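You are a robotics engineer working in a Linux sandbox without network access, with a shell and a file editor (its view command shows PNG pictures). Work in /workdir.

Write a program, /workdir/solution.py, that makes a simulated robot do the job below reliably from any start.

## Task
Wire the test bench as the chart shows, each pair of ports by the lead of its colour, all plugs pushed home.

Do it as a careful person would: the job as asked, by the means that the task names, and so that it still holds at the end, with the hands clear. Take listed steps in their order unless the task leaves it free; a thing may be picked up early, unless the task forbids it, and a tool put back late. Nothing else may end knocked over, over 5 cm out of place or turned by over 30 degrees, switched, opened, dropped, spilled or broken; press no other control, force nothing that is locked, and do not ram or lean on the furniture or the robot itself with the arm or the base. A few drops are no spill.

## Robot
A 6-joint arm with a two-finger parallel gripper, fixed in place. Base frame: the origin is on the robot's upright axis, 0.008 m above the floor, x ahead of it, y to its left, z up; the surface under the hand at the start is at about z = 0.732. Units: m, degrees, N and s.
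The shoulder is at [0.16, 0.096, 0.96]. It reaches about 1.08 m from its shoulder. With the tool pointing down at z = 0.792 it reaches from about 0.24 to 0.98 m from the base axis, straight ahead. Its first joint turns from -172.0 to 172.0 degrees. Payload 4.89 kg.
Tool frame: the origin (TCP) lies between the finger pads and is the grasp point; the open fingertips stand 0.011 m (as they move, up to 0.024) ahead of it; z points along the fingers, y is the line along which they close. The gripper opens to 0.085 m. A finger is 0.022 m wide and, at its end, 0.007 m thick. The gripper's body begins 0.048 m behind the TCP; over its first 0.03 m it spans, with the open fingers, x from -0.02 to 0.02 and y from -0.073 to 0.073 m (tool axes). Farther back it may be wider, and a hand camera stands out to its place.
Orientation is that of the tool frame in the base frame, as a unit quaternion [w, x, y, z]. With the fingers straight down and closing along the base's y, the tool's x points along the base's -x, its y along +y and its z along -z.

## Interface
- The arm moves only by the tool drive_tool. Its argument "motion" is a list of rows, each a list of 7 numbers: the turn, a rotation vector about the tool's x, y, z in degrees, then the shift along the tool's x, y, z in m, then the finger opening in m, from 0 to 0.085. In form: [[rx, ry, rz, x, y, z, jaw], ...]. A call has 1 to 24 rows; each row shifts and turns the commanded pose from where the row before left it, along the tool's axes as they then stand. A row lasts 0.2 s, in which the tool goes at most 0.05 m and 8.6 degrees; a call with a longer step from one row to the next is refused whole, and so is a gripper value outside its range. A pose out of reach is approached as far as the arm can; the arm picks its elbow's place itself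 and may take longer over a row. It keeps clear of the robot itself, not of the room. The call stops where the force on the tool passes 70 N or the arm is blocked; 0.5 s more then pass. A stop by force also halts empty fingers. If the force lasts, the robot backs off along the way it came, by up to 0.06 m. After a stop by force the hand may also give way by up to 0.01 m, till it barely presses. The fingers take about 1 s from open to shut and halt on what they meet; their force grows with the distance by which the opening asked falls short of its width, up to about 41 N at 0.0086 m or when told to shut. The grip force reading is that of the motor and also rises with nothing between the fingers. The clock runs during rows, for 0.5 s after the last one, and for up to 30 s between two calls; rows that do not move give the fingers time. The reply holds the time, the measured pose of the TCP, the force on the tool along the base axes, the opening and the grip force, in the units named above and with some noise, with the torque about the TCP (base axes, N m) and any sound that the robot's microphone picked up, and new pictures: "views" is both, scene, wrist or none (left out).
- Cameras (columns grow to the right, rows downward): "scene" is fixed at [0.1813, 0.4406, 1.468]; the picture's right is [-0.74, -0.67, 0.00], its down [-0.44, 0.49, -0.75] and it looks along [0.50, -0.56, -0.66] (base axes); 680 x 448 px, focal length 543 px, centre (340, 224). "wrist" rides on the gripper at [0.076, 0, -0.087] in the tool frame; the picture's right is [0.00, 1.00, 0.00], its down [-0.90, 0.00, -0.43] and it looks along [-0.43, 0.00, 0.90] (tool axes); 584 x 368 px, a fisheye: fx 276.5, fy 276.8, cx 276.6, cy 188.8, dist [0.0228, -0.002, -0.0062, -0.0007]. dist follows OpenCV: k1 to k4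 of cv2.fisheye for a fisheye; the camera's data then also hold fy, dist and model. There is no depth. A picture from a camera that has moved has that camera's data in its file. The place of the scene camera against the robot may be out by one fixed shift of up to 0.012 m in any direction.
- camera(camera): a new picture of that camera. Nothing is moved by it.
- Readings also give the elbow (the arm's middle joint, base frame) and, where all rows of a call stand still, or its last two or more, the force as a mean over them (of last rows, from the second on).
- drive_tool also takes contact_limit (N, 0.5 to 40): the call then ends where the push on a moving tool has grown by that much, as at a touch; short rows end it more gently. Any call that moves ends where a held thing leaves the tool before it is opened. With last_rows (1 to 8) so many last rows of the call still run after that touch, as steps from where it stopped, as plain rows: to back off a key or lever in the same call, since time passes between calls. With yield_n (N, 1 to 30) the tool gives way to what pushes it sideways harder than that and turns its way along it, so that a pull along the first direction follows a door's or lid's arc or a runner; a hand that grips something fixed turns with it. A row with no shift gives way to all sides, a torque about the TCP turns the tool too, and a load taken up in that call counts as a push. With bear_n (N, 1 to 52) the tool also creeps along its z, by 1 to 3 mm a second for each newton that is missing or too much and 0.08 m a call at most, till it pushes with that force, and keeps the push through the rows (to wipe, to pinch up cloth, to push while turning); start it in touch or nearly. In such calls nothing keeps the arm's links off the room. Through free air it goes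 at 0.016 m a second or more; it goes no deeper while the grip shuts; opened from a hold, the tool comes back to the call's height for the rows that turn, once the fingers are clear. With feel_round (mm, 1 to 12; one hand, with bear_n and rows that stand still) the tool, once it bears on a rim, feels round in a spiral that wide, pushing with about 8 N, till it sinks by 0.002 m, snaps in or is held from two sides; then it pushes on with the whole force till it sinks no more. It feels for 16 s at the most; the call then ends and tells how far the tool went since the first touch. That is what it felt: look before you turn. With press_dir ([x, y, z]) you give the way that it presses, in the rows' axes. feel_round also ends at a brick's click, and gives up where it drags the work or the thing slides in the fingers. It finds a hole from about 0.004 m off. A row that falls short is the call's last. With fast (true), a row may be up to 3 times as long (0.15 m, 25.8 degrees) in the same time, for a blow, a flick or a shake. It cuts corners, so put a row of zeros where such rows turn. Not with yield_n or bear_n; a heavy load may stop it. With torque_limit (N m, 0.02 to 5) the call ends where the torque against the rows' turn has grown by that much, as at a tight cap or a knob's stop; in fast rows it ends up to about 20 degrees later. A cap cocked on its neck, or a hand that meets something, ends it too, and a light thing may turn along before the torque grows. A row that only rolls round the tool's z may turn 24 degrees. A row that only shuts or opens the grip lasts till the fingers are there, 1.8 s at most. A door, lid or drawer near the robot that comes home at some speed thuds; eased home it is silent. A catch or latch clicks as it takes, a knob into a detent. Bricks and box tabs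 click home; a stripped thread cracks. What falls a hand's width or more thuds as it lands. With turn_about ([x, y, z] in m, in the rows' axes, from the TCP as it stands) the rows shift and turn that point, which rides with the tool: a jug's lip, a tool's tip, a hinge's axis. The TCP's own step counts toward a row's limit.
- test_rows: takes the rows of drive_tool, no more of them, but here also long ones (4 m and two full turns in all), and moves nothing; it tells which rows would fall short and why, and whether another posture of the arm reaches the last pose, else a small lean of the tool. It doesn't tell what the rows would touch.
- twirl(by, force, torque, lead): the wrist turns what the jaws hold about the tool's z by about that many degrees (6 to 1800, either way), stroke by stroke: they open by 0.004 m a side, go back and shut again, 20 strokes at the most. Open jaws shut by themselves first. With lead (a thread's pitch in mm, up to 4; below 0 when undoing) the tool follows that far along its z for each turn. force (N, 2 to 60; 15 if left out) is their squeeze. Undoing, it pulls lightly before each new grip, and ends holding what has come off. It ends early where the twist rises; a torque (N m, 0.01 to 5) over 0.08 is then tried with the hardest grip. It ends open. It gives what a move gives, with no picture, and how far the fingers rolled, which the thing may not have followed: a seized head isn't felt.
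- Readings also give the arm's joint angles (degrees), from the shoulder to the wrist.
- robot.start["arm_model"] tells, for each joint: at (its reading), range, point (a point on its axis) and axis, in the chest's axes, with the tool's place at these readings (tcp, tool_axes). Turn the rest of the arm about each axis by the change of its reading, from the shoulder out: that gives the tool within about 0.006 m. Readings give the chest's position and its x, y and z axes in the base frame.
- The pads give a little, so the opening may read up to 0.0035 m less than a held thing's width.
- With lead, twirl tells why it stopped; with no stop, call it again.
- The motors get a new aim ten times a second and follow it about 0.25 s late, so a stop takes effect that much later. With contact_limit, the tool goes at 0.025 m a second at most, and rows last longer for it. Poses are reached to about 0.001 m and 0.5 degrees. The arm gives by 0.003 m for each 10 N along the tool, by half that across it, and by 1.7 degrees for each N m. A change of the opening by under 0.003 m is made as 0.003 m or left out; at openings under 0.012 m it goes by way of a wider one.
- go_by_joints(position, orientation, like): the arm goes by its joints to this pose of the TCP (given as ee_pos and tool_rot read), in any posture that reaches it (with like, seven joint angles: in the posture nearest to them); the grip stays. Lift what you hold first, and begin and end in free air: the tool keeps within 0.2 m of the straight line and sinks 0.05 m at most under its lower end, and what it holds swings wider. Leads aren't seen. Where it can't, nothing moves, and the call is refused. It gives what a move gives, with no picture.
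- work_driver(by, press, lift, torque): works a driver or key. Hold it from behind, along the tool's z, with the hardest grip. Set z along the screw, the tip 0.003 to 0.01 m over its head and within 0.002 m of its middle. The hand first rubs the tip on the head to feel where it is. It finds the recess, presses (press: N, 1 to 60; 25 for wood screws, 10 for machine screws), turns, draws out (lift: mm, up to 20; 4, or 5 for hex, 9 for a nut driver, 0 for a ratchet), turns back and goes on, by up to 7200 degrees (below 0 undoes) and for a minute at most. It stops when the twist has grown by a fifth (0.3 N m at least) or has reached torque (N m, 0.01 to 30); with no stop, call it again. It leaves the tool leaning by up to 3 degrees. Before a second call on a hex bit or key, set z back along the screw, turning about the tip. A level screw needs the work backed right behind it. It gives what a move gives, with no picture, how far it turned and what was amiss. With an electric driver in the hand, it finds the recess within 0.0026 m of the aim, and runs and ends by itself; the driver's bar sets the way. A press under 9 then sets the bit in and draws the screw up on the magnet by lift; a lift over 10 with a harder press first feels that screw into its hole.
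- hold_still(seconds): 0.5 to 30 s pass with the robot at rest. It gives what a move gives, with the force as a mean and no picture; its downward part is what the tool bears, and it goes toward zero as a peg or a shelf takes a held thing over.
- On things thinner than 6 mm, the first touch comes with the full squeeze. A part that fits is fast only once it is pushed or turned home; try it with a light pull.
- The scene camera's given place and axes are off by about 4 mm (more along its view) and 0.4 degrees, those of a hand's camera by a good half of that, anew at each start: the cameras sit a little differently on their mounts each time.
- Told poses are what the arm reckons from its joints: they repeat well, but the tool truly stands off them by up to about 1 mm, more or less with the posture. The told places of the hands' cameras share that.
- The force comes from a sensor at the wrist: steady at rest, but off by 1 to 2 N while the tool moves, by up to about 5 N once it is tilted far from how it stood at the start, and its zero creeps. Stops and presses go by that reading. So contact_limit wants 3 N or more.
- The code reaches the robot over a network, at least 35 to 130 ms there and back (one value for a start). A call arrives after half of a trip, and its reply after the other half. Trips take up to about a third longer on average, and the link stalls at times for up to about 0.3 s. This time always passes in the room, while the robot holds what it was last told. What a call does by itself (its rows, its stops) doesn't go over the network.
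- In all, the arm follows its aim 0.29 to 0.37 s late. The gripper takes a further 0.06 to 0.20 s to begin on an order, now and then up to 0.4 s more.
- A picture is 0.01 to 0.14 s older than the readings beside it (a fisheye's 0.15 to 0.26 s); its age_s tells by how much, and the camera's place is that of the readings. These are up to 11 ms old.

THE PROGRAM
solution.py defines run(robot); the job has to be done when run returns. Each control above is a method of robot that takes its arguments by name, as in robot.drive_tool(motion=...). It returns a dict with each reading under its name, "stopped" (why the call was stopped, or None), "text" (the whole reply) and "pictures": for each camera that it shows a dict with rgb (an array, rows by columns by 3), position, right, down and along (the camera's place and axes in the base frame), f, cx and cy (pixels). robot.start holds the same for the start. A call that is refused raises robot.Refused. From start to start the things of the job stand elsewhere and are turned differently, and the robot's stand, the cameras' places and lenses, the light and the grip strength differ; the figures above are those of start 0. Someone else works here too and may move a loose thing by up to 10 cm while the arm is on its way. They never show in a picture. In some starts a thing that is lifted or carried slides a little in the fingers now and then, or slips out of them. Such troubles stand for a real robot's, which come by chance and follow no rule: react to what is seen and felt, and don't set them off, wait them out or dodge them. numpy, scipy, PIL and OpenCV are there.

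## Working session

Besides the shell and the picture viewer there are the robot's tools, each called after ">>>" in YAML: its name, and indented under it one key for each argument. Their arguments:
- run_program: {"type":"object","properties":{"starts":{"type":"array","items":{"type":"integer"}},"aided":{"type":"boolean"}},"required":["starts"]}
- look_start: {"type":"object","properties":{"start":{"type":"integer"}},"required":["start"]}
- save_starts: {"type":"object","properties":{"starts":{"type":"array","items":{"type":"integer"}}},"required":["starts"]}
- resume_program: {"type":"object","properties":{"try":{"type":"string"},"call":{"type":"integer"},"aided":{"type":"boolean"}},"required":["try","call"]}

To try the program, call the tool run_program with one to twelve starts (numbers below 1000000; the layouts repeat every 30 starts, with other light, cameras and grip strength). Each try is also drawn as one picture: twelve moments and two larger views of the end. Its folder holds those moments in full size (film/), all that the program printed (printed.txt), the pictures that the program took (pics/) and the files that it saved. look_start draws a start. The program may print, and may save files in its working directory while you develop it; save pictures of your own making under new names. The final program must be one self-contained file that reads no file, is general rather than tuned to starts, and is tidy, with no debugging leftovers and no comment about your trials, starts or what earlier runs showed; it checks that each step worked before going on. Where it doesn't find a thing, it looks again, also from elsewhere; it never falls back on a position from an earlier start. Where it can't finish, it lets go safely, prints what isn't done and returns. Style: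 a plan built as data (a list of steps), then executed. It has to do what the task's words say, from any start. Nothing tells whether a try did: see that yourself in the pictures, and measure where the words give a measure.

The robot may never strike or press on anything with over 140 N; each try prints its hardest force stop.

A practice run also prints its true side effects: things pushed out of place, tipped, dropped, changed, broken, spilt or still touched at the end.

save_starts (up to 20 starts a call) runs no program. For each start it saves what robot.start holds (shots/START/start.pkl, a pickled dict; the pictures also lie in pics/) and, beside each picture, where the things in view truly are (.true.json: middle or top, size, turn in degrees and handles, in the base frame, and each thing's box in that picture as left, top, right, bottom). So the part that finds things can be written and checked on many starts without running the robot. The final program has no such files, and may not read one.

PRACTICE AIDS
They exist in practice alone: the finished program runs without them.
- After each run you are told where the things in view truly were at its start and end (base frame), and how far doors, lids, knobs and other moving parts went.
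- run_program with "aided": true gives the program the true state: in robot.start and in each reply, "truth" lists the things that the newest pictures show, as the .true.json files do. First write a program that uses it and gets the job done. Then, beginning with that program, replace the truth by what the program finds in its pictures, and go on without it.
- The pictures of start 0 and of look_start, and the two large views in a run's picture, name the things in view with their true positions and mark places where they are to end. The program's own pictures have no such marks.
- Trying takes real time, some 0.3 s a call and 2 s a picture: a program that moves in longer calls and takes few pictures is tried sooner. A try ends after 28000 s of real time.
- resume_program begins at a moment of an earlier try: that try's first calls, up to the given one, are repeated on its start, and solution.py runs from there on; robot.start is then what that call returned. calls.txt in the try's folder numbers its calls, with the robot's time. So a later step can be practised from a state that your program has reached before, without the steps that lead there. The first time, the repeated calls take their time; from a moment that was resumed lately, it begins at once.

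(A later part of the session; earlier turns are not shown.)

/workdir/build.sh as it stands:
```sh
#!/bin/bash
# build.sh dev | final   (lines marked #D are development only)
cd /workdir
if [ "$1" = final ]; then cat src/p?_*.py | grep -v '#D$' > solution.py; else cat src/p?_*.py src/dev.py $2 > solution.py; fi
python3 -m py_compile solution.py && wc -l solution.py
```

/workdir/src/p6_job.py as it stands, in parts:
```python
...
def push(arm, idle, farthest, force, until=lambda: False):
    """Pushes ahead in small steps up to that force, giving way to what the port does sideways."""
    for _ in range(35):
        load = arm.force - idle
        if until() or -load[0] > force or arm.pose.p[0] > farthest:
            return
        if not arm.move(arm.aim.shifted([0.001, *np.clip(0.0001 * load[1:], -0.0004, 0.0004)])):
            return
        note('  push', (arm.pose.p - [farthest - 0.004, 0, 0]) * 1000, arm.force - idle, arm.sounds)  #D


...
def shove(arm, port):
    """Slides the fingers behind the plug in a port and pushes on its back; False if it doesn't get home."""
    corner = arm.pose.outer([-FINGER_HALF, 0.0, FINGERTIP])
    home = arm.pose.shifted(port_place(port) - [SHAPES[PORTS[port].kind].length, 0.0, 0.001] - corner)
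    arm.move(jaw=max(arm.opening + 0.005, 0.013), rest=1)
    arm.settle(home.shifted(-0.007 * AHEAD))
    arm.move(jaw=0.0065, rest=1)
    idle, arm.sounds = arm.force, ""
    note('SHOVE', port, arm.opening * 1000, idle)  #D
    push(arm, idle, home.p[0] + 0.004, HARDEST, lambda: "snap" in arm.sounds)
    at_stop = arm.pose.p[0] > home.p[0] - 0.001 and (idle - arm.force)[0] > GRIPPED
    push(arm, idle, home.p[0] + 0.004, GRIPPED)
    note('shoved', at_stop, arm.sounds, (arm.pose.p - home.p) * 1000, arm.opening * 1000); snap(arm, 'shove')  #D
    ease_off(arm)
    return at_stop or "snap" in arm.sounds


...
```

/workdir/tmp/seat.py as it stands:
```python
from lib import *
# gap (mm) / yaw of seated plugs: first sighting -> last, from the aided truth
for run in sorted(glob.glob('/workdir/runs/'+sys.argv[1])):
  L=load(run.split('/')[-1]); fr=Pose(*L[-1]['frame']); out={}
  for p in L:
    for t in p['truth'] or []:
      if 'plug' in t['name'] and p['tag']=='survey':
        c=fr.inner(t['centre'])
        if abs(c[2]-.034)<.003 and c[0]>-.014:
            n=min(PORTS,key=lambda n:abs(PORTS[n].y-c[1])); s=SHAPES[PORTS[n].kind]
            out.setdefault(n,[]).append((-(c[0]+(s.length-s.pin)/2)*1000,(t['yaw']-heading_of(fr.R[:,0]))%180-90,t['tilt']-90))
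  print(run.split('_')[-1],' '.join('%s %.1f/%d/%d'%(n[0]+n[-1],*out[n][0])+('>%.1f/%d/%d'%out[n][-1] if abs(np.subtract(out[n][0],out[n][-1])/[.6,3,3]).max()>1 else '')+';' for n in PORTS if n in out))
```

```bash
cd /workdir; awk '!/push/ || NR%3==0 || /snap/' runs/014_start21/notes.txt | cut -c1-130 | head -90
```

```text
c1 p-1 F [-15.1 -0.0 -1.9]
c5 p-1 SHOVE SUPPLY - 5.60 [0.7 0.9 -0.8]
c6 p-1   push [-4.3 -0.1 50.8] [-2.0 -0.4 0.2] 
c9 p-1   push [-3.6 -0.2 50.8] [-9.4 -0.2 1.4] 
c12 p-1   push [-3.3 -0.2 50.8] [-18.3 -0.7 0.8] 
c15 p-1   push [-3.1 -0.0 50.7] [-27.5 -0.9 2.4] 
c16 p-1   push [0.7 -0.6 51.8] [-19.6 -0.9 0.9] snap
c17 p-1   push [0.7 -0.7 51.8] [-23.0 -1.0 2.8] snap
c18 p-1   push [0.8 -0.6 51.9] [-25.5 -0.7 1.9] snap
c19 p-1   push [1.0 -0.7 52.0] [-29.1 -0.9 2.4] snap
c19 p-1 shoved False snap [1.0 -0.8 1.6] 5.60
c24 p0 True
c30 p6 scene 0 views 6 t 2006
c30 p6 press BOOT BOX - 0.07 0.72 0.00 0.00
c35 p7 down True [-0.1 -0.6 0.2] [0.3 1.0 -0.1]
c36 p7 width 10.80
c38 p7   push [2.0 -133.6 53.6] [-6.2 0.0 1.3] 
c41 p7   push [2.2 -133.6 53.7] [-15.1 0.1 1.2] 
c47 p7 SHOVE BOOT BOX - 7.20 [0.5 0.6 -0.2]
c48 p7   push [-5.6 -133.2 55.0] [0.0 0.0 -0.0] 
c51 p7   push [-3.1 -133.0 55.1] [0.4 0.5 -0.2] 
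c54 p7   push [0.4 -133.1 54.9] [-0.2 -0.1 0.4] 
c57 p7   push [0.8 -133.2 55.0] [-8.9 0.1 1.7] 
c60 p7   push [1.2 -133.1 55.0] [-16.4 0.5 2.9] 
c63 p7   push [1.5 -133.1 55.2] [-24.4 -0.0 3.1] 
c66 p7   push [1.7 -133.2 55.4] [-33.8 -0.3 3.1] 
c69 p7   push [2.0 -133.1 55.6] [-42.3 0.1 2.5] 
c72 p7   push [2.1 -133.0 55.8] [-48.9 -2.2 3.5] 
c73 p7 shoved True  [2.2 -0.1 0.9] 7.20
c78 p8 True
c84 p14 scene 1 views 6 t 2076
c84 p14 press HUB 3 0.38 0.74 0.00 0.00
c89 p15 down True [-0.5 -0.0 0.2] [1.0 1.6 -0.4]
c90 p15 width 16.80
c92 p15   push [2.2 -261.2 54.6] [-7.0 0.7 0.5] 
c95 p15   push [2.4 -261.2 54.7] [-17.2 -1.1 1.8] 
c100 p15 SHOVE HUB 3 6.00 [0.8 1.2 -0.3]
c102 p15   push [-5.4 -261.5 54.1] [0.1 0.1 -0.4] 
c105 p15   push [-2.0 -261.4 54.3] [0.1 0.2 -0.1] 
c108 p15   push [-0.4 -261.9 54.3] [-7.7 0.2 1.3] 
c111 p15   push [-0.2 -261.9 54.3] [-13.4 0.8 1.9] 
c114 p15   push [0.1 -261.3 54.7] [-22.6 -0.9 1.0] 
c117 p15   push [0.4 -261.3 54.9] [-32.0 0.5 2.4] 
c120 p15   push [0.9 -261.6 54.9] [-40.3 0.7 2.5] 
c123 p15   push [1.0 -261.6 55.0] [-47.0 1.7 3.2] 
c125 p15 shoved True  [1.2 -0.7 0.1] 6.00
c130 p16 True
c134 p20 scene 2 views 4 t 2138
c134 p20 press PHONE C 0.07 0.92 0.00 0.00
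c139 p21 down True [0.1 0.2 -0.3] [0.2 1.0 -0.2]
c140 p21 width 13.20
c141 p21   push [2.0 -522.3 54.4] [-3.7 1.0 0.6] 
c144 p21   push [2.2 -522.6 54.7] [-12.8 0.3 0.6] 
c151 p21 SHOVE PHONE C 6.00 [0.5 1.2 -0.4]
c154 p21   push [-3.4 -522.5 54.9] [-0.3 0.2 0.1] 
c157 p21   push [-0.5 -522.5 54.9] [-0.7 0.2 -0.0] 
c160 p21   push [-0.2 -522.7 54.9] [-5.8 1.3 0.9] 
c163 p21   push [0.3 -522.5 55.0] [-14.9 0.7 2.0] 
c166 p21   push [0.6 -522.6 55.2] [-23.4 1.9 2.0] 
c169 p21   push [0.8 -522.5 55.4] [-32.1 1.5 2.8] 
c172 p21   push [1.0 -522.6 55.7] [-38.2 2.9 1.5] 
c175 p21   push [1.2 -522.6 55.8] [-45.6 1.7 2.3] 
c177 p21 shoved True  [1.3 -0.6 0.8] 6.00
c182 p22 True
c182 p22 END real 184 s sim 2190.40
```

```bash
cd /workdir; sed -i 's/arm.settle(home.shifted(-0.007 \* AHEAD))/arm.settle(home.shifted(-0.009 * AHEAD))/; s/for _ in range(35):/for _ in range(45):/' src/p6_job.py; ./build.sh dev
```

```text
1518 solution.py
```

>>> run_program:
  starts: [30,31,32,33,35,36,37,39]
  aided: true

```text
start 30: the program ran to its end; ended at 2704 s after 1195 calls; force stops 0; side effects: none; picture: runs/015_start30/film.png
truly, at the start (base frame, m): red test lead middle [0.587, 0.216, 0.738]; red plug middle [0.714, 0.256, 0.741], turned -83.0 degrees; red plug middle [0.713, 0.204, 0.741], turned -85.0 degrees; yellow test lead middle [0.551, 0.143, 0.738]; yellow plug middle [0.67, 0.138, 0.741], turned -107.0 degrees; yellow plug middle [0.672, 0.09, 0.741], turned -107.0 degrees; black test lead middle [0.556, -0.072, 0.74]; black plug middle [0.652, 0.017, 0.741], turned -59.0 degrees; black plug middle [0.68, -0.036, 0.741], turned -68.0 degrees; green test lead middle [0.58, -0.101, 0.738]; green plug middle [0.706, -0.111, 0.74], turned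 -110.0 degrees; green plug middle [0.691, -0.162, 0.739], turned -104.0 degrees; white test lead middle [0.614, -0.191, 0.738]; white plug middle [0.739, -0.21, 0.74], turned -111.0 degrees; white plug middle [0.72, -0.258, 0.739], turned -111.0 degrees; blue test lead middle [0.568, -0.393, 0.738]
truly, at the end (base frame, m): red test lead middle [0.644, 0.056, 0.751]; red plug middle [0.768, 0.095, 0.769], turned -89.0 degrees; red plug middle [0.769, 0.034, 0.769], turned -88.0 degrees; yellow test lead middle [0.64, 0.2, 0.752]; yellow plug middle [0.761, 0.246, 0.769], turned -88.0 degrees; yellow plug middle [0.763, 0.167, 0.769], turned -88.0 degrees; black test lead middle [0.645, 0.059, 0.754]; black plug middle [0.767, 0.131, 0.769], turned -89.0 degrees; black plug middle [0.77, -0.002, 0.769], turned -88.0 degrees; green test lead middle [0.666, -0.28, 0.753]; green plug middle [0.772, -0.162, 0.769], turned -88.0 degrees; green plug middle [0.777, -0.391, 0.769], turned -89.0 degrees; white test lead middle [0.653, -0.193, 0.75]; white plug middle [0.771, -0.13, 0.769], turned -89.0 degrees; white plug middle [0.774, -0.243, 0.769], turned -89.0 degrees; blue test lead middle [0.667, -0.195, 0.756]

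start 31: the program ran to its end; ended at 2650 s after 1145 calls; force stops 0; side effects: none; picture: runs/015_start31/film.png
truly, at the start (base frame, m): red test lead middle [0.649, 0.279, 0.734]; red plug middle [0.779, 0.285, 0.737], turned -99.0 degrees; red plug middle [0.771, 0.233, 0.737], turned -99.0 degrees; yellow test lead middle [0.648, 0.15, 0.734]; yellow plug middle [0.773, 0.168, 0.737], turned -94.0 degrees; yellow plug middle [0.77, 0.116, 0.737], turned -94.0 degrees; black test lead middle [0.626, 0.029, 0.734]; black plug middle [0.755, 0.041, 0.737], turned -96.0 degrees; black plug middle [0.749, -0.011, 0.737], turned -96.0 degrees; green test lead middle [0.626, -0.141, 0.736]; green plug middle [0.702, -0.045, 0.737], turned -45.0 degrees; green plug middle [0.741, -0.085, 0.736], turned -59.0 degrees; white test lead middle [0.657, -0.11, 0.735]; white plug middle [0.774, -0.151, 0.736], turned -124.0 degrees; white plug middle [0.751, -0.197, 0.736], turned -121.0 degrees; blue test lead middle [0.559, -0.341, 0.734]
truly, at the end (base frame, m): red test lead middle [0.7, 0.106, 0.748]; red plug middle [0.824, 0.144, 0.766], turned -88.0 degrees; red plug middle [0.826, 0.083, 0.766], turned -87.0 degrees; yellow test lead middle [0.694, 0.247, 0.749]; yellow plug middle [0.814, 0.295, 0.766], turned -88.0 degrees; yellow plug middle [0.817, 0.216, 0.766], turned -87.0 degrees; black test lead middle [0.702, 0.105, 0.751]; black plug middle [0.822, 0.18, 0.766], turned -88.0 degrees; black plug middle [0.828, 0.047, 0.766], turned -88.0 degrees; green test lead middle [0.727, -0.231, 0.749]; green plug middle [0.832, -0.113, 0.766], turned -88.0 degrees; green plug middle [0.841, -0.342, 0.766], turned -88.0 degrees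; white test lead middle [0.713, -0.144, 0.747]; white plug middle [0.83, -0.081, 0.766], turned -88.0 degrees; white plug middle [0.835, -0.194, 0.766], turned -88.0 degrees; blue test lead middle [0.728, -0.147, 0.752]

start 32: the program ran to its end; ended at 2667 s after 1190 calls; force stops 0; side effects: none; picture: runs/015_start32/film.png
truly, at the start (base frame, m): red test lead middle [0.319, 0.53, 0.741]; red plug middle [0.35, 0.661, 0.743], turned -23.0 degrees; red plug middle [0.401, 0.625, 0.743], turned -28.0 degrees; yellow test lead middle [0.389, 0.568, 0.74]; yellow plug middle [0.477, 0.659, 0.743], turned -56.0 degrees; yellow plug middle [0.506, 0.616, 0.743], turned -56.0 degrees; black test lead middle [0.404, 0.471, 0.74]; black plug middle [0.503, 0.556, 0.743], turned -61.0 degrees; black plug middle [0.528, 0.511, 0.743], turned -61.0 degrees; green test lead middle [0.5, 0.408, 0.74]; green plug middle [0.608, 0.473, 0.742], turned -71.0 degrees; green plug middle [0.625, 0.424, 0.741], turned -71.0 degrees; white test lead middle [0.623, 0.29, 0.74]; white plug middle [0.669, 0.407, 0.742], turned -34.0 degrees; white plug middle [0.713, 0.378, 0.741], turned -34.0 degrees; blue test lead middle [0.717, 0.175, 0.74]
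truly, at the end (base frame, m): red test lead middle [0.45, 0.543, 0.753]; red plug middle [0.514, 0.656, 0.771], turned -45.0 degrees; red plug middle [0.557, 0.613, 0.771], turned -45.0 degrees; yellow test lead middle [0.349, 0.644, 0.754]; yellow plug middle [0.405, 0.761, 0.771], turned -45.0 degrees; yellow plug middle [0.46, 0.705, 0.771], turned -45.0 degrees; black test lead middle [0.448, 0.547, 0.756]; black plug middle [0.488, 0.682, 0.771], turned -45.0 degrees; black plug middle [0.582, 0.588, 0.771], turned -45.0 degrees; green test lead middle [0.696, 0.314, 0.755]; green plug middle [0.693, 0.472, 0.771], turned -45.0 degrees; green plug middle [0.855, 0.31, 0.771], turned -45.0 degrees; white test lead middle [0.628, 0.368, 0.753]; white plug middle [0.671, 0.495, 0.771], turned -45.0 degrees; white plug middle [0.75, 0.415, 0.771], turned -45.0 degrees; blue test lead middle [0.639, 0.378, 0.759]

start 33: the program ran to its end; ended at 2748 s after 1183 calls; force stops 0; side effects: none; picture: runs/015_start33/film.png
truly, at the start (base frame, m): red test lead middle [0.607, 0.269, 0.741]; red plug middle [0.735, 0.291, 0.744], turned -92.0 degrees; red plug middle [0.734, 0.239, 0.744], turned -92.0 degrees; yellow test lead middle [0.613, 0.115, 0.741]; yellow plug middle [0.72, 0.183, 0.744], turned -69.0 degrees; yellow plug middle [0.738, 0.135, 0.744], turned -69.0 degrees; black test lead middle [0.599, 0.002, 0.741]; black plug middle [0.709, 0.072, 0.744], turned -69.0 degrees; black plug middle [0.727, 0.023, 0.744], turned -69.0 degrees; green test lead middle [0.619, -0.152, 0.742]; green plug middle [0.707, -0.059, 0.743], turned -53.0 degrees; green plug middle [0.728, -0.099, 0.743], turned -53.0 degrees; white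 test lead middle [0.586, -0.204, 0.743]; white plug middle [0.712, -0.165, 0.744], turned -80.0 degrees; white plug middle [0.696, -0.186, 0.743], turned -63.0 degrees; blue test lead middle [0.656, -0.258, 0.742]
truly, at the end (base frame, m): red test lead middle [0.669, 0.128, 0.755]; red plug middle [0.791, 0.173, 0.773], turned -86.0 degrees; red plug middle [0.795, 0.112, 0.773], turned -86.0 degrees; yellow test lead middle [0.657, 0.274, 0.756]; yellow plug middle [0.776, 0.323, 0.773], turned -86.0 degrees; yellow plug middle [0.782, 0.244, 0.773], turned -85.0 degrees; black test lead middle [0.67, 0.131, 0.758]; black plug middle [0.788, 0.209, 0.773], turned -86.0 degrees; black plug middle [0.798, 0.076, 0.773], turned -86.0 degrees; green test lead middle [0.709, -0.204, 0.757]; green plug middle [0.808, -0.083, 0.772], turned -85.0 degrees; green plug middle [0.826, -0.312, 0.773], turned -86.0 degrees; white test lead middle [0.69, -0.114, 0.754]; white plug middle [0.806, -0.051, 0.773], turned -86.0 degrees; white plug middle [0.814, -0.164, 0.772], turned -86.0 degrees; blue test lead middle [0.705, -0.122, 0.76]

start 35: the program ran to its end; ended at 2629 s after 1156 calls; force stops 0; side effects: none; picture: runs/015_start35/film.png
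truly, at the start (base frame, m): red test lead middle [0.697, 0.023, 0.74]; red plug middle [0.819, -0.021, 0.743], turned -121.0 degrees; red plug middle [0.792, -0.065, 0.743], turned -121.0 degrees; yellow test lead middle [0.668, -0.071, 0.74]; yellow plug middle [0.782, -0.128, 0.743], turned -129.0 degrees; yellow plug middle [0.749, -0.168, 0.743], turned -129.0 degrees; black test lead middle [0.568, -0.248, 0.74]; black plug middle [0.692, -0.286, 0.743], turned -119.0 degrees; black plug middle [0.667, -0.331, 0.743], turned -119.0 degrees; green test lead middle [0.55, -0.452, 0.739]; green plug middle [0.658, -0.414, 0.742], turned -65.0 degrees; green plug middle [0.68, -0.462, 0.741], turned -65.0 degrees; white test lead middle [0.428, -0.531, 0.74]; white plug middle [0.544, -0.479, 0.742], turned -79.0 degrees; white plug middle [0.556, -0.539, 0.742], turned -81.0 degrees; blue test lead middle [0.573, -0.553, 0.739]
truly, at the end (base frame, m): red test lead middle [0.659, -0.254, 0.754]; red plug middle [0.79, -0.243, 0.771], turned -103.0 degrees; red plug middle [0.776, -0.302, 0.771], turned -104.0 degrees; yellow test lead middle [0.693, -0.109, 0.754]; yellow plug middle [0.822, -0.095, 0.771], turned -103.0 degrees; yellow plug middle [0.803, -0.172, 0.771], turned -103.0 degrees; black test lead middle [0.662, -0.245, 0.756]; black plug middle [0.798, -0.208, 0.771], turned -104.0 degrees; black plug middle [0.767, -0.337, 0.771], turned -103.0 degrees; green test lead middle [0.601, -0.566, 0.757]; green plug middle [0.728, -0.493, 0.771], turned -103.0 degrees; green plug middle [0.675, -0.715, 0.771], turned -104.0 degrees; white test lead middle [0.604, -0.497, 0.753]; white plug middle [0.735, -0.461, 0.771], turned -104.0 degrees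; white plug middle [0.709, -0.571, 0.771], turned -103.0 degrees; blue test lead middle [0.618, -0.497, 0.758]

start 36: the program ran to its end; ended at 2592 s after 1151 calls; force stops 0; side effects: none; picture: runs/015_start36/film.png
truly, at the start (base frame, m): red test lead middle [0.648, 0.339, 0.75]; red plug middle [0.777, 0.36, 0.753], turned -92.0 degrees; red plug middle [0.775, 0.308, 0.753], turned -92.0 degrees; yellow test lead middle [0.704, 0.159, 0.75]; yellow plug middle [0.781, 0.261, 0.753], turned -49.0 degrees; yellow plug middle [0.815, 0.222, 0.753], turned -49.0 degrees; black test lead middle [0.648, 0.024, 0.752]; black plug middle [0.72, 0.126, 0.753], turned -51.0 degrees; black plug middle [0.774, 0.08, 0.753], turned -59.0 degrees; green test lead middle [0.704, 0.017, 0.75]; green plug middle [0.829, 0.035, 0.752], turned -94.0 degrees; green plug middle [0.825, -0.017, 0.752], turned -92.0 degrees; white test lead middle [0.675, -0.148, 0.75]; white plug middle [0.785, -0.086, 0.752], turned -73.0 degrees; white plug middle [0.8, -0.135, 0.752], turned -73.0 degrees; blue test lead middle [0.744, -0.247, 0.75]
truly, at the end (base frame, m): red test lead middle [0.722, 0.164, 0.763]; red plug middle [0.839, 0.22, 0.782], turned -80.0 degrees; red plug middle [0.849, 0.16, 0.782], turned -80.0 degrees; yellow test lead middle [0.697, 0.304, 0.765]; yellow plug middle [0.81, 0.368, 0.782], turned -80.0 degrees; yellow plug middle [0.823, 0.29, 0.782], turned -80.0 degrees; black test lead middle [0.723, 0.166, 0.766]; black plug middle [0.833, 0.255, 0.782], turned -80.0 degrees; black plug middle [0.856, 0.124, 0.782], turned -80.0 degrees; green test lead middle [0.793, -0.164, 0.765]; green plug middle [0.881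, -0.034, 0.781], turned -80.0 degrees; green plug middle [0.92, -0.26, 0.782], turned -80.0 degrees; white test lead middle [0.768, -0.084, 0.763]; white plug middle [0.875, -0.002, 0.782], turned -80.0 degrees; white plug middle [0.894, -0.114, 0.782], turned -80.0 degrees; blue test lead middle [0.782, -0.081, 0.77]

start 37: the program ran to its end; ended at 2726 s after 1161 calls; force stops 0; side effects: none; picture: runs/015_start37/film.png
truly, at the start (base frame, m): red test lead middle [0.569, 0.089, 0.74]; red plug middle [0.684, 0.148, 0.743], turned -74.0 degrees; red plug middle [0.698, 0.098, 0.743], turned -74.0 degrees; yellow test lead middle [0.605, 0.014, 0.74]; yellow plug middle [0.73, 0.036, 0.743], turned -92.0 degrees; yellow plug middle [0.728, -0.016, 0.743], turned -92.0 degrees; black test lead middle [0.623, -0.126, 0.74]; black plug middle [0.737, -0.064, 0.743], turned -73.0 degrees; black plug middle [0.752, -0.113, 0.743], turned -73.0 degrees; green test lead middle [0.684, -0.227, 0.74]; green plug middle [0.806, -0.192, 0.742], turned -86.0 degrees; green plug middle [0.809, -0.244, 0.742], turned -86.0 degrees; white test lead middle [0.631, -0.414, 0.74]; white plug middle [0.697, -0.307, 0.742], turned -44.0 degrees; white plug middle [0.735, -0.343, 0.742], turned -44.0 degrees; blue test lead middle [0.744, -0.414, 0.74]
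truly, at the end (base frame, m): red test lead middle [0.675, -0.038, 0.754]; red plug middle [0.788, 0.024, 0.772], turned -75.0 degrees; red plug middle [0.804, -0.035, 0.772], turned -75.0 degrees; yellow test lead middle [0.639, 0.096, 0.754]; yellow plug middle [0.746, 0.169, 0.772], turned -75.0 degrees; yellow plug middle [0.766, 0.092, 0.772], turned -75.0 degrees; black test lead middle [0.677, -0.04, 0.757]; black plug middle [0.779, 0.058, 0.772], turned -75.0 degrees; black plug middle [0.813, -0.07, 0.772], turned -75.0 degrees; green test lead middle [0.775, -0.364, 0.755]; green plug middle [0.851, -0.226, 0.772], turned -75.0 degrees; green plug middle [0.91, -0.447, 0.772], turned -75.0 degrees; white test lead middle [0.744, -0.287, 0.753]; white plug middle [0.843, -0.195, 0.772], turned -75.0 degrees; white plug middle [0.872, -0.304, 0.772], turned -75.0 degrees; blue test lead middle [0.76, -0.288, 0.759]

start 39: the program ran to its end; ended at 2649 s after 1139 calls; force stops 0; side effects: none; picture: runs/015_start39/film.png
truly, at the start (base frame, m): red test lead middle [0.658, 0.144, 0.739]; red plug middle [0.768, 0.075, 0.742], turned -134.0 degrees; red plug middle [0.732, 0.038, 0.742], turned -134.0 degrees; yellow test lead middle [0.68, -0.028, 0.739]; yellow plug middle [0.796, 0.023, 0.742], turned -78.0 degrees; yellow plug middle [0.807, -0.028, 0.742], turned -78.0 degrees; black test lead middle [0.627, -0.102, 0.742]; black plug middle [0.737, -0.099, 0.744], turned 104.0 degrees; black plug middle [0.758, -0.135, 0.742], turned 71.0 degrees; green test lead middle [0.599, -0.152, 0.74]; green plug middle [0.709, -0.217, 0.741], turned -132.0 degrees; green plug middle [0.672, -0.252, 0.741], turned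 -132.0 degrees; white test lead middle [0.584, -0.4, 0.739]; white plug middle [0.709, -0.385, 0.741], turned -95.0 degrees; white plug middle [0.704, -0.437, 0.741], turned -95.0 degrees; blue test lead middle [0.568, -0.536, 0.739]
truly, at the end (base frame, m): red test lead middle [0.689, -0.086, 0.754]; red plug middle [0.818, -0.069, 0.771], turned -100.0 degrees; red plug middle [0.808, -0.129, 0.771], turned -100.0 degrees; yellow test lead middle [0.713, 0.058, 0.754]; yellow plug middle [0.84, 0.08, 0.771], turned -100.0 degrees; yellow plug middle [0.827, 0.003, 0.771], turned -99.0 degrees; black test lead middle [0.691, -0.079, 0.759]; black plug middle [0.802, -0.165, 0.771], turned 81.0 degrees; black plug middle [0.824, -0.033, 0.771], turned 80.0 degrees; green test lead middle [0.646, -0.416, 0.755]; green plug middle [0.773, -0.322, 0.771], turned -100.0 degrees; green plug middle [0.734, -0.548, 0.771], turned -100.0 degrees; white test lead middle [0.649, -0.335, 0.752]; white plug middle [0.778, -0.291, 0.771], turned -100.0 degrees; white plug middle [0.759, -0.402, 0.771], turned -100.0 degrees; blue test lead middle [0.664, -0.333, 0.758]
```

```bash
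cd /workdir; python3 tmp/summ.py '015_*' | cut -c1-200; grep -h "shoved\|HEARD\|CRASH" runs/015_*/notes.txt; cat runs/015_*/printed.txt; cd tmp; python3 seat.py '015_*'; ls ../runs/015_start39 ../runs/015_start39/film
```

```text
== 015_start30 12 rounds 12 ok 24 pressed real 2881 s sim 2703.70 maxF [20]
  s1 p60 park red 0.36 1 to -245 150 w2.7 SNAG None 0.90  
== 015_start31 12 rounds 12 ok 23 pressed real 2772 s sim 2649.90 maxF [22, 19, 23]
== 015_start32 12 rounds 12 ok 23 pressed real 2742 s sim 2667.30 maxF [19, 21]
== 015_start33 13 rounds 12 ok 24 pressed real 2830 s sim 2748.30 maxF [20]
  s11 p219 gre/H4 0.96(-175,-353,5) h38 p-1 FAIL plug_in 1  
== 015_start35 12 rounds 12 ok 24 pressed real 2832 s sim 2628.90 maxF []
== 015_start36 12 rounds 12 ok 24 pressed real 2580 s sim 2592.40 maxF [20, 19]
  s31 p367 press HUB 3 0.37 0.75 0.00 0.00 DOWN2 FAIL press_home 1  
== 015_start37 12 rounds 12 ok 24 pressed real 2893 s sim 2726.20 maxF [22]
  s4 p135 park red 0.34 1 to -245 150 w3.2 SHORT [-449.6 150.4 56.3] [-451.2 150.0  
== 015_start39 12 rounds 12 ok 23 pressed real 2741 s sim 2649.40 maxF [20, 21, 22]
start30 TV 0.6/0/0; SV 0.5/0/0; S- -0.1/0/0; S+ -0.2/0/0; B+ 0.3/0/0; B- 0.1/0/0; H3 0.8/0/0; H4 0.6/0/0; PA 0.5/0/0; PC 1.2/0/0;
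start31 TV 0.6/0/0; SV 0.9/0/0; S- -0.1/0/0; S+ -0.6/0/1; B+ -0.1/0/0; B- -0.6/0/0; H3 1.2/0/0; H4 0.6/0/0; PA 0.9/0/0; PC 1.0/0/0;
start32 TV 0.2/0/0; SV 0.1/0/0>0.8/0/0; S- -0.3/0/0; S+ -0.4/0/0; B+ -0.5/0/0; B- -0.6/0/0; H3 0.5/0/0; H4 1.1/0/0; PA 1.0/0/1; PC 0.7/0/0;
start33 TV 0.3/0/0; SV 0.5/0/0; S- -0.3/0/0; S+ -0.5/0/0; B+ 0.2/0/0; B- 0.0/0/0; H3 0.4/0/0; H4 0.9/0/0; PA 1.2/0/2; PC 1.7/0/3;
start35 TV -0.1/0/0; SV 0.6/0/0; S- -0.4/0/0; S+ -0.8/0/0; B+ -0.8/0/0; B- -0.2/0/0; H3 0.7/0/0; H4 0.1/0/0; PA 0.5/0/2; PC 0.2/0/0;
start36 TV 1.1/0/0>0.2/0/0; SV 0.9/0/0; S- -0.4/0/0; S+ -0.3/0/0; B+ 0.3/0/0; B- -0.4/0/0; H3 1.2/0/0; H4 0.9/0/0; PA 1.9/0/1; PC 1.6/0/0;
start37 TV 1.0/0/0; SV 1.3/0/0; S- -0.1/0/0; S+ -0.2/0/0; B+ -0.6/0/0; B- -0.4/0/1; H3 0.7/0/0; H4 0.2/0/0>1.1/0/1; PA 0.7/0/0; PC 0.4/0/0;
start39 TV 1.4/0/0; SV 1.2/0/0; S- 0.6/0/0; S+ 0.4/0/0; B+ 0.2/0/0; B- 0.0/0/0; H3 0.9/0/0; H4 0.6/0/-1; PA 0.9/0/0; PC 1.0/0/0;
../runs/015_start39:
calls.txt
film
film.png
log.pkl
notes.txt
pics
printed.txt
solution.py

../runs/015_start39/film:
00_0s.png
01_62s.png
02_106s.png
03_239s.png
04_382s.png
05_601s.png
06_830s.png
07_1026s.png
08_1273s.png
09_1755s.png
10_2161s.png
11_2649s.png
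```

View /workdir/runs/015_start39/film.png

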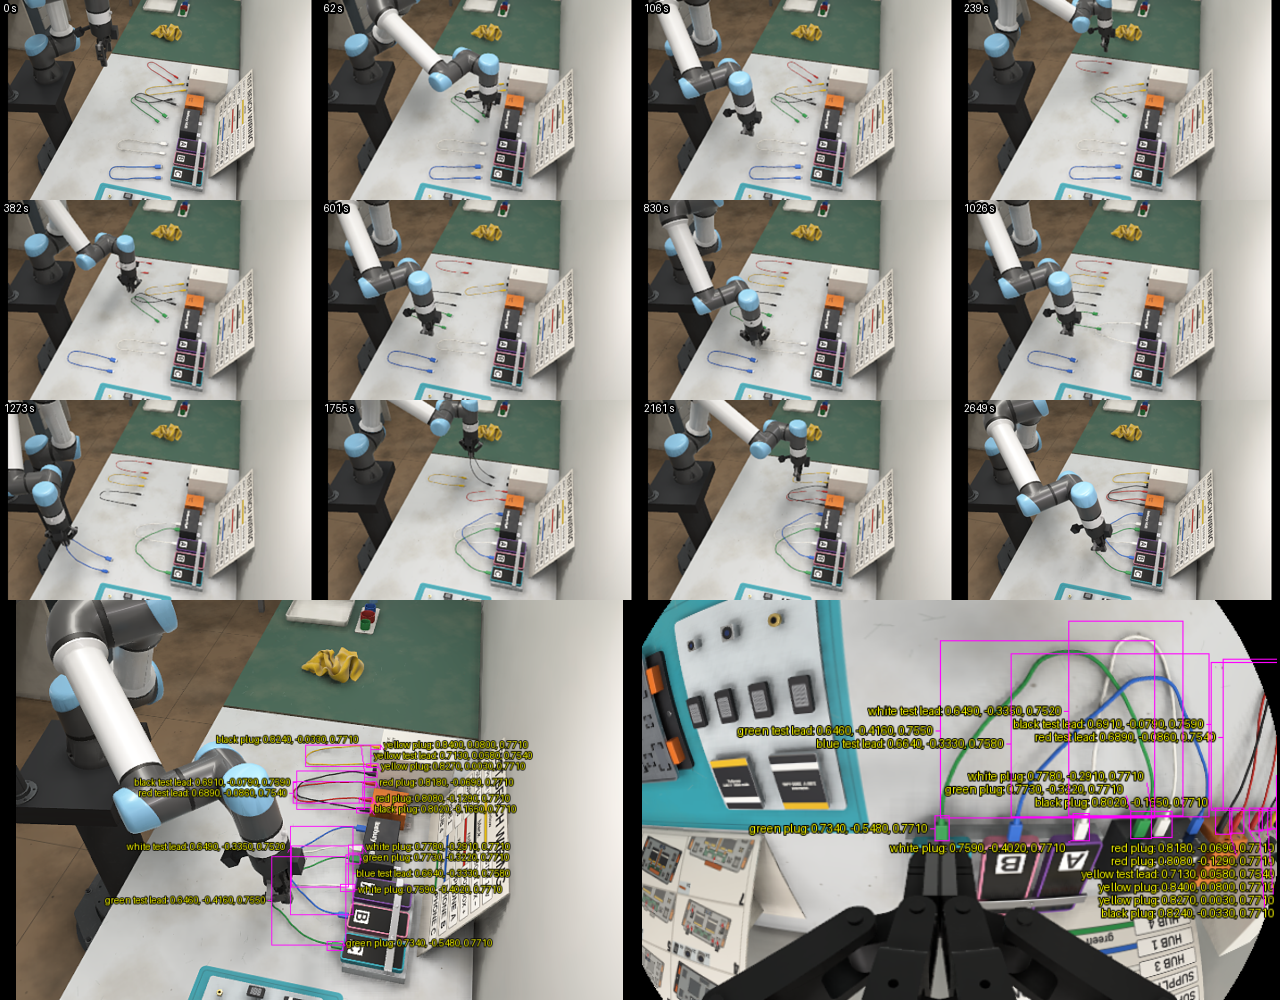

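```bash
cd /workdir; cp -r src tmp/src_015; cat src/p3_bench.py; grep -n '.\{121,\}' src/p[124-6]_*.py | grep -v '#D$'; ./build.sh final; python3 - <<'E'
import ast,collections
t=ast.parse(open('/workdir/solution.py').read())
loads=collections.Counter(n.id for n in ast.walk(t) if isinstance(n,ast.Name) and isinstance(n.ctx,ast.Load))+collections.Counter(n.attr for n in ast.walk(t) if isinstance(n,ast.Attribute) and isinstance(n.ctx,ast.Load))
defs={n.name for n in ast.walk(t) if isinstance(n,(ast.FunctionDef,ast.ClassDef))}|{n.id for n in ast.walk(t) if isinstance(n,ast.Name) and isinstance(n.ctx,ast.Store)}|{a.asname or a.name for n in ast.walk(t) if isinstance(n,(ast.Import,ast.ImportFrom)) for a in n.names}|{n.attr for n in ast.walk(t) if isinstance(n,ast.Attribute) and isinstance(n.ctx,ast.Store)}
print([d for d in defs if not loads[d]])
for f in ast.walk(t):
    if isinstance(f,ast.FunctionDef):
        l={n.id for n in ast.walk(f) if isinstance(n,ast.Name) and isinstance(n.ctx,ast.Load)}
        s={n.id for n in ast.walk(f) if isinstance(n,ast.Name) and isinstance(n.ctx,ast.Store)}|{a.arg for a in f.args.args}
        if s-l-{'_','self'}: print(f.name,s-l)
E
```

```text
# ---------------------------------------------------------------- finding the bench

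def colour_patches(points, hsv, hue, spread, saturation):
    """Middle and cell count of each patch of one colour in a picture laid out over points."""
    mask = (abs(wrapped(hsv[..., 0] - hue)) < spread) & (hsv[..., 1] > saturation) & (hsv[..., 2] > 40)
    labels, count = ndimage.label(ndimage.binary_dilation(mask, iterations=2))
    patches = [points[mask & (labels == i + 1)] for i in range(count)]
    return [(patch.mean(0), len(patch)) for patch in patches if len(patch) > 12]


def spot_bench(view, table_z):
    """A rough bench frame from the orange boot box and the purple phone, or None."""
    points = grid(np.arange(-0.2, 1.2, 0.004), span(1.1, 0.004), table_z + 0.04)
    hsv = cv2.cvtColor(view.placed(Pose(), Pose()).sample(points), cv2.COLOR_RGB2HSV)
    phones = colour_patches(points, hsv, 275, 22, 0.33)
    pairs = [(min(box_size, 300) * phone_size, box, phone)
             for box, box_size in colour_patches(points, hsv, 24, 11, 0.55) if box_size > 100
             for phone, phone_size in phones if abs(np.linalg.norm(box - phone) - 0.262) < 0.06]
    if not pairs:
        return None
    _, box, phone = max(pairs, key=lambda pair: pair[0])
    middle = Pose((box + phone) / 2, turned(heading_of(box - phone) - 90))
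    return middle @ Pose([-0.035, 0.245, -0.04])


def paint_fronts(points):
    """The colours that the fronts of the devices have at these points of the plane x = 0."""
    y, z = points[..., 1], points[..., 2]
    image = np.full(points.shape, 175, np.float32)
    for front in FRONTS.values():
        image[(y > front.right) & (y < front.left) & (z > front.bottom)] = front.colour
    for port in PORTS.values():
        shape, across, up = SHAPES[port.kind], abs(y - port.y), abs(z - PORT_HEIGHT)
        if port.collar:
            image[np.hypot(across, up) < 0.0095] = FRONTS["supply"].colour
            image[np.hypot(across, up) < 0.0083] = port.collar
        if shape.round:
            outside = np.hypot(across, up) - shape.pin_width / 2
        else:
            outside = np.maximum(across - shape.pin_width / 2, up - shape.pin_width * 0.18)
        image[outside < 0.0013] = METAL
        image[outside < 0.0004] = (34, 34, 33)
    return image


def align_fronts(views, frame):
    """The frame near the given one in which the fronts look most like they should, and how much."""
    points = np.vstack([grid(0.0, np.arange(f.right + 0.004, f.left, 0.008), np.arange(f.bottom + 0.004, min(f.top, 0.06), 0.008)).reshape(-1, 3)
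                        for f in FRONTS.values()] + [grid(-0.012, np.arange(-0.55, 0.15, 0.008), 0.0)])
    tints = np.array([[0.3, 0.3, 0.3], [1.0, -1.0, 0.0], [0.5, 0.5, -1.0]], np.float32).T

    def pattern(colours):
        colours = colours @ tints
        return unit((colours - colours.mean(-2, keepdims=True)).reshape(*colours.shape[:-2], -1))

    model = pattern(paint_fronts(points))
    for step, count in ((0.014, 5), (0.006, 2), (0.003, 2), (0.0015, 2)):
        images = [blurred(view.rgb, 0.5 + 200 * step) for view in views]
        shifts = grid(span(count * step, step), span(count * step, step), span(2 * step, step)).reshape(-1, 3)
        results = []
        for turn in span(count * step, step) * 150:
            swung = frame @ Pose(-0.2 * LEFT, turned(turn)) @ Pose(0.2 * LEFT)
            scores = np.mean([pattern(view.placed(swung, Pose()).sample(points + shifts[:, None], image)) @ model
                              for view, image in zip(views, images)], 0)
            results.append((swung @ Pose(shifts[scores.argmax()]), scores.max()))
        frame, likeness = max(results, key=lambda result: result[1])
    return frame, likeness


def port_place(name):
    return np.array([0.0, PORTS[name].y, PORT_HEIGHT])


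def match_port(view, place, reach):
    """The pixel at which the view shows the port expected within reach of place, or None."""
    cell, sight = 0.0002, place - view.pose.p
    patch, area = (place + grid(0.0, span(0.011 + extra, cell), span(0.006 + extra, cell)) for extra in (0, reach))
    if not clear_of_hand(view.project(patch[::10, ::10])).all() or unit(sight)[0] < 0.45:
        return None
    blur = 0.7 * np.linalg.norm(sight) / view.focal[0] / cell
    model = blurred(paint_fronts(patch), blur)
    score = cv2.matchTemplate(view.sample(area), model, cv2.TM_CCOEFF_NORMED)
    i, j = np.unravel_index(score.argmax(), score.shape)
    if score[i, j] < 0.7 or not (0 < i < len(score) - 1 and 0 < j < len(score) - 1):
        return None
    shift = [index - (len(score) - 1) / 2 + (c - a) / (2 * (2 * b - a - c) + 1e-9)
             for index, (a, b, c) in ((i, score[i - 1:i + 2, j]), (j, score[i, j - 1:j + 2]))]
    return view.project(place + cell * np.array([0.0, *shift]))


def fit_bench(views, frame, mount, reach):
    """Fits the bench frame and the camera's mount to the ports seen in the views.

    Returns them with the names of the ports, one for each sighting that agrees with the fit."""
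    sightings, names = [], []
    for view in views:
        pixels = {name: match_port(view.placed(frame, mount), port_place(name), reach) for name in PORTS}
        seen = [name for name in PORTS if pixels[name] is not None]
        if seen:
            sightings.append((view, [port_place(name) for name in seen], [pixels[name] for name in seen]))
            names += seen
    if not sightings:
        return frame, mount, []

    def poses(x):
        return frame @ Pose(x[:3] / 1000, turned(x[3])), Pose(x[4:7] / 1000, turned(*x[7:]))

    def errors(x):
        return np.vstack([view.placed(*poses(x)).project(places) - pixels for view, places, pixels in sightings])

    def residuals(x):
        return np.r_[errors(x).ravel() / 0.4, x[4:7] / 4.0, x[7:] / 0.4]

    x = least_squares(residuals, np.zeros(10), loss="soft_l1").x
    return (*poses(x), [name for name, error in zip(names, errors(x)) if np.linalg.norm(error) < 1.5])
src/p4_leads.py:51:            strips = np.where(grey & (abs(rays[..., 1]) < 0.6), np.minimum(-table_x / 0.003, 12).astype(int) + 1, 0)[:, ::3]
src/p4_leads.py:122:    return [Pose(point, turned(heading_of(before - after))) for before, point, after in zip(points, points[1:], points[2:])]
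src/p4_leads.py:158:        body = grid([0, -shape.length], [-width / 2, width / 2], [0.0007 - height / 2, height / 2 - 0.0007]).reshape(-1, 3)
src/p4_leads.py:214:        distances = [np.minimum(*outline_distances(view, pose, self.solid, pixels)) for view, pixels, _, _ in self.windows]
src/p4_leads.py:251:        return np.r_[outline.misfit(pose_of(x)), 0.8 * (x[2] - 1000 * resting) / np.hypot(1, (x[2] - 1000 * resting) / 3), 0.35 * x[4]]
src/p4_leads.py:289:        bare = (abs(x + 0.02) < 0.004) & (abs(abs(y) - 0.007) < 0.002) | (abs(x) < 0.011) & (abs(abs(y) - 0.012) < 0.002)
src/p4_leads.py:309:            tries = [fit_plug(lead_views, Plug(colour, kind, Pose(middle, turned(heading + turn)) @ Pose(SHAPES[kind].length / 2 * AHEAD), on_edge, 0.0))
src/p4_leads.py:311:            tries = [plug._replace(score=plug.score - 0.15 * (len(trace_cord(plug, cells, 0.08)) < 6)) for plug in tries]
src/p5_grips.py:20:        parts += [grid(0.0, ys, np.arange(front.top, front.bottom, -0.007)), grid(np.arange(0.02, 0.15, 0.02), ys, front.top)]
src/p5_grips.py:44:        return Pose(start.p + part * (goal.p - start.p), turned(part * swivel) @ start.R @ Rotation.from_rotvec(part * lean).as_matrix())
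src/p5_grips.py:50:    back = next(back for back in np.arange(0.0, 0.5, 0.015) if all(clear_of_devices(pose.shifted(-back * AHEAD), margin=0.008) for pose in line))
src/p5_grips.py:146:    for tilt, behind, depth, gap in product(tilts, (0.0035, 0.007, 0.011), (shape.height / 2 + 0.001, 0.0028), (0.011, 0.006)):
src/p5_grips.py:151:    return best_grip(arm, grips, 3 * ROOMY if in_port(plug) else ROOMY, lambda grip: arm.reaches(home_pose(grip.tool, plug, port)))
src/p6_job.py:201:    length, ends = FOLDED + offset, np.mean([course.poses[0].outer(0.03 * AHEAD) for course in courses(scene, colour)], 0)
src/p6_job.py:353:            lines = {colour: [pose.p for course in courses(scene, colour) for pose in course.poses] for colour in COLOURS}
1430 solution.py
['__matmul__', 'run', '__init__', '_']
```

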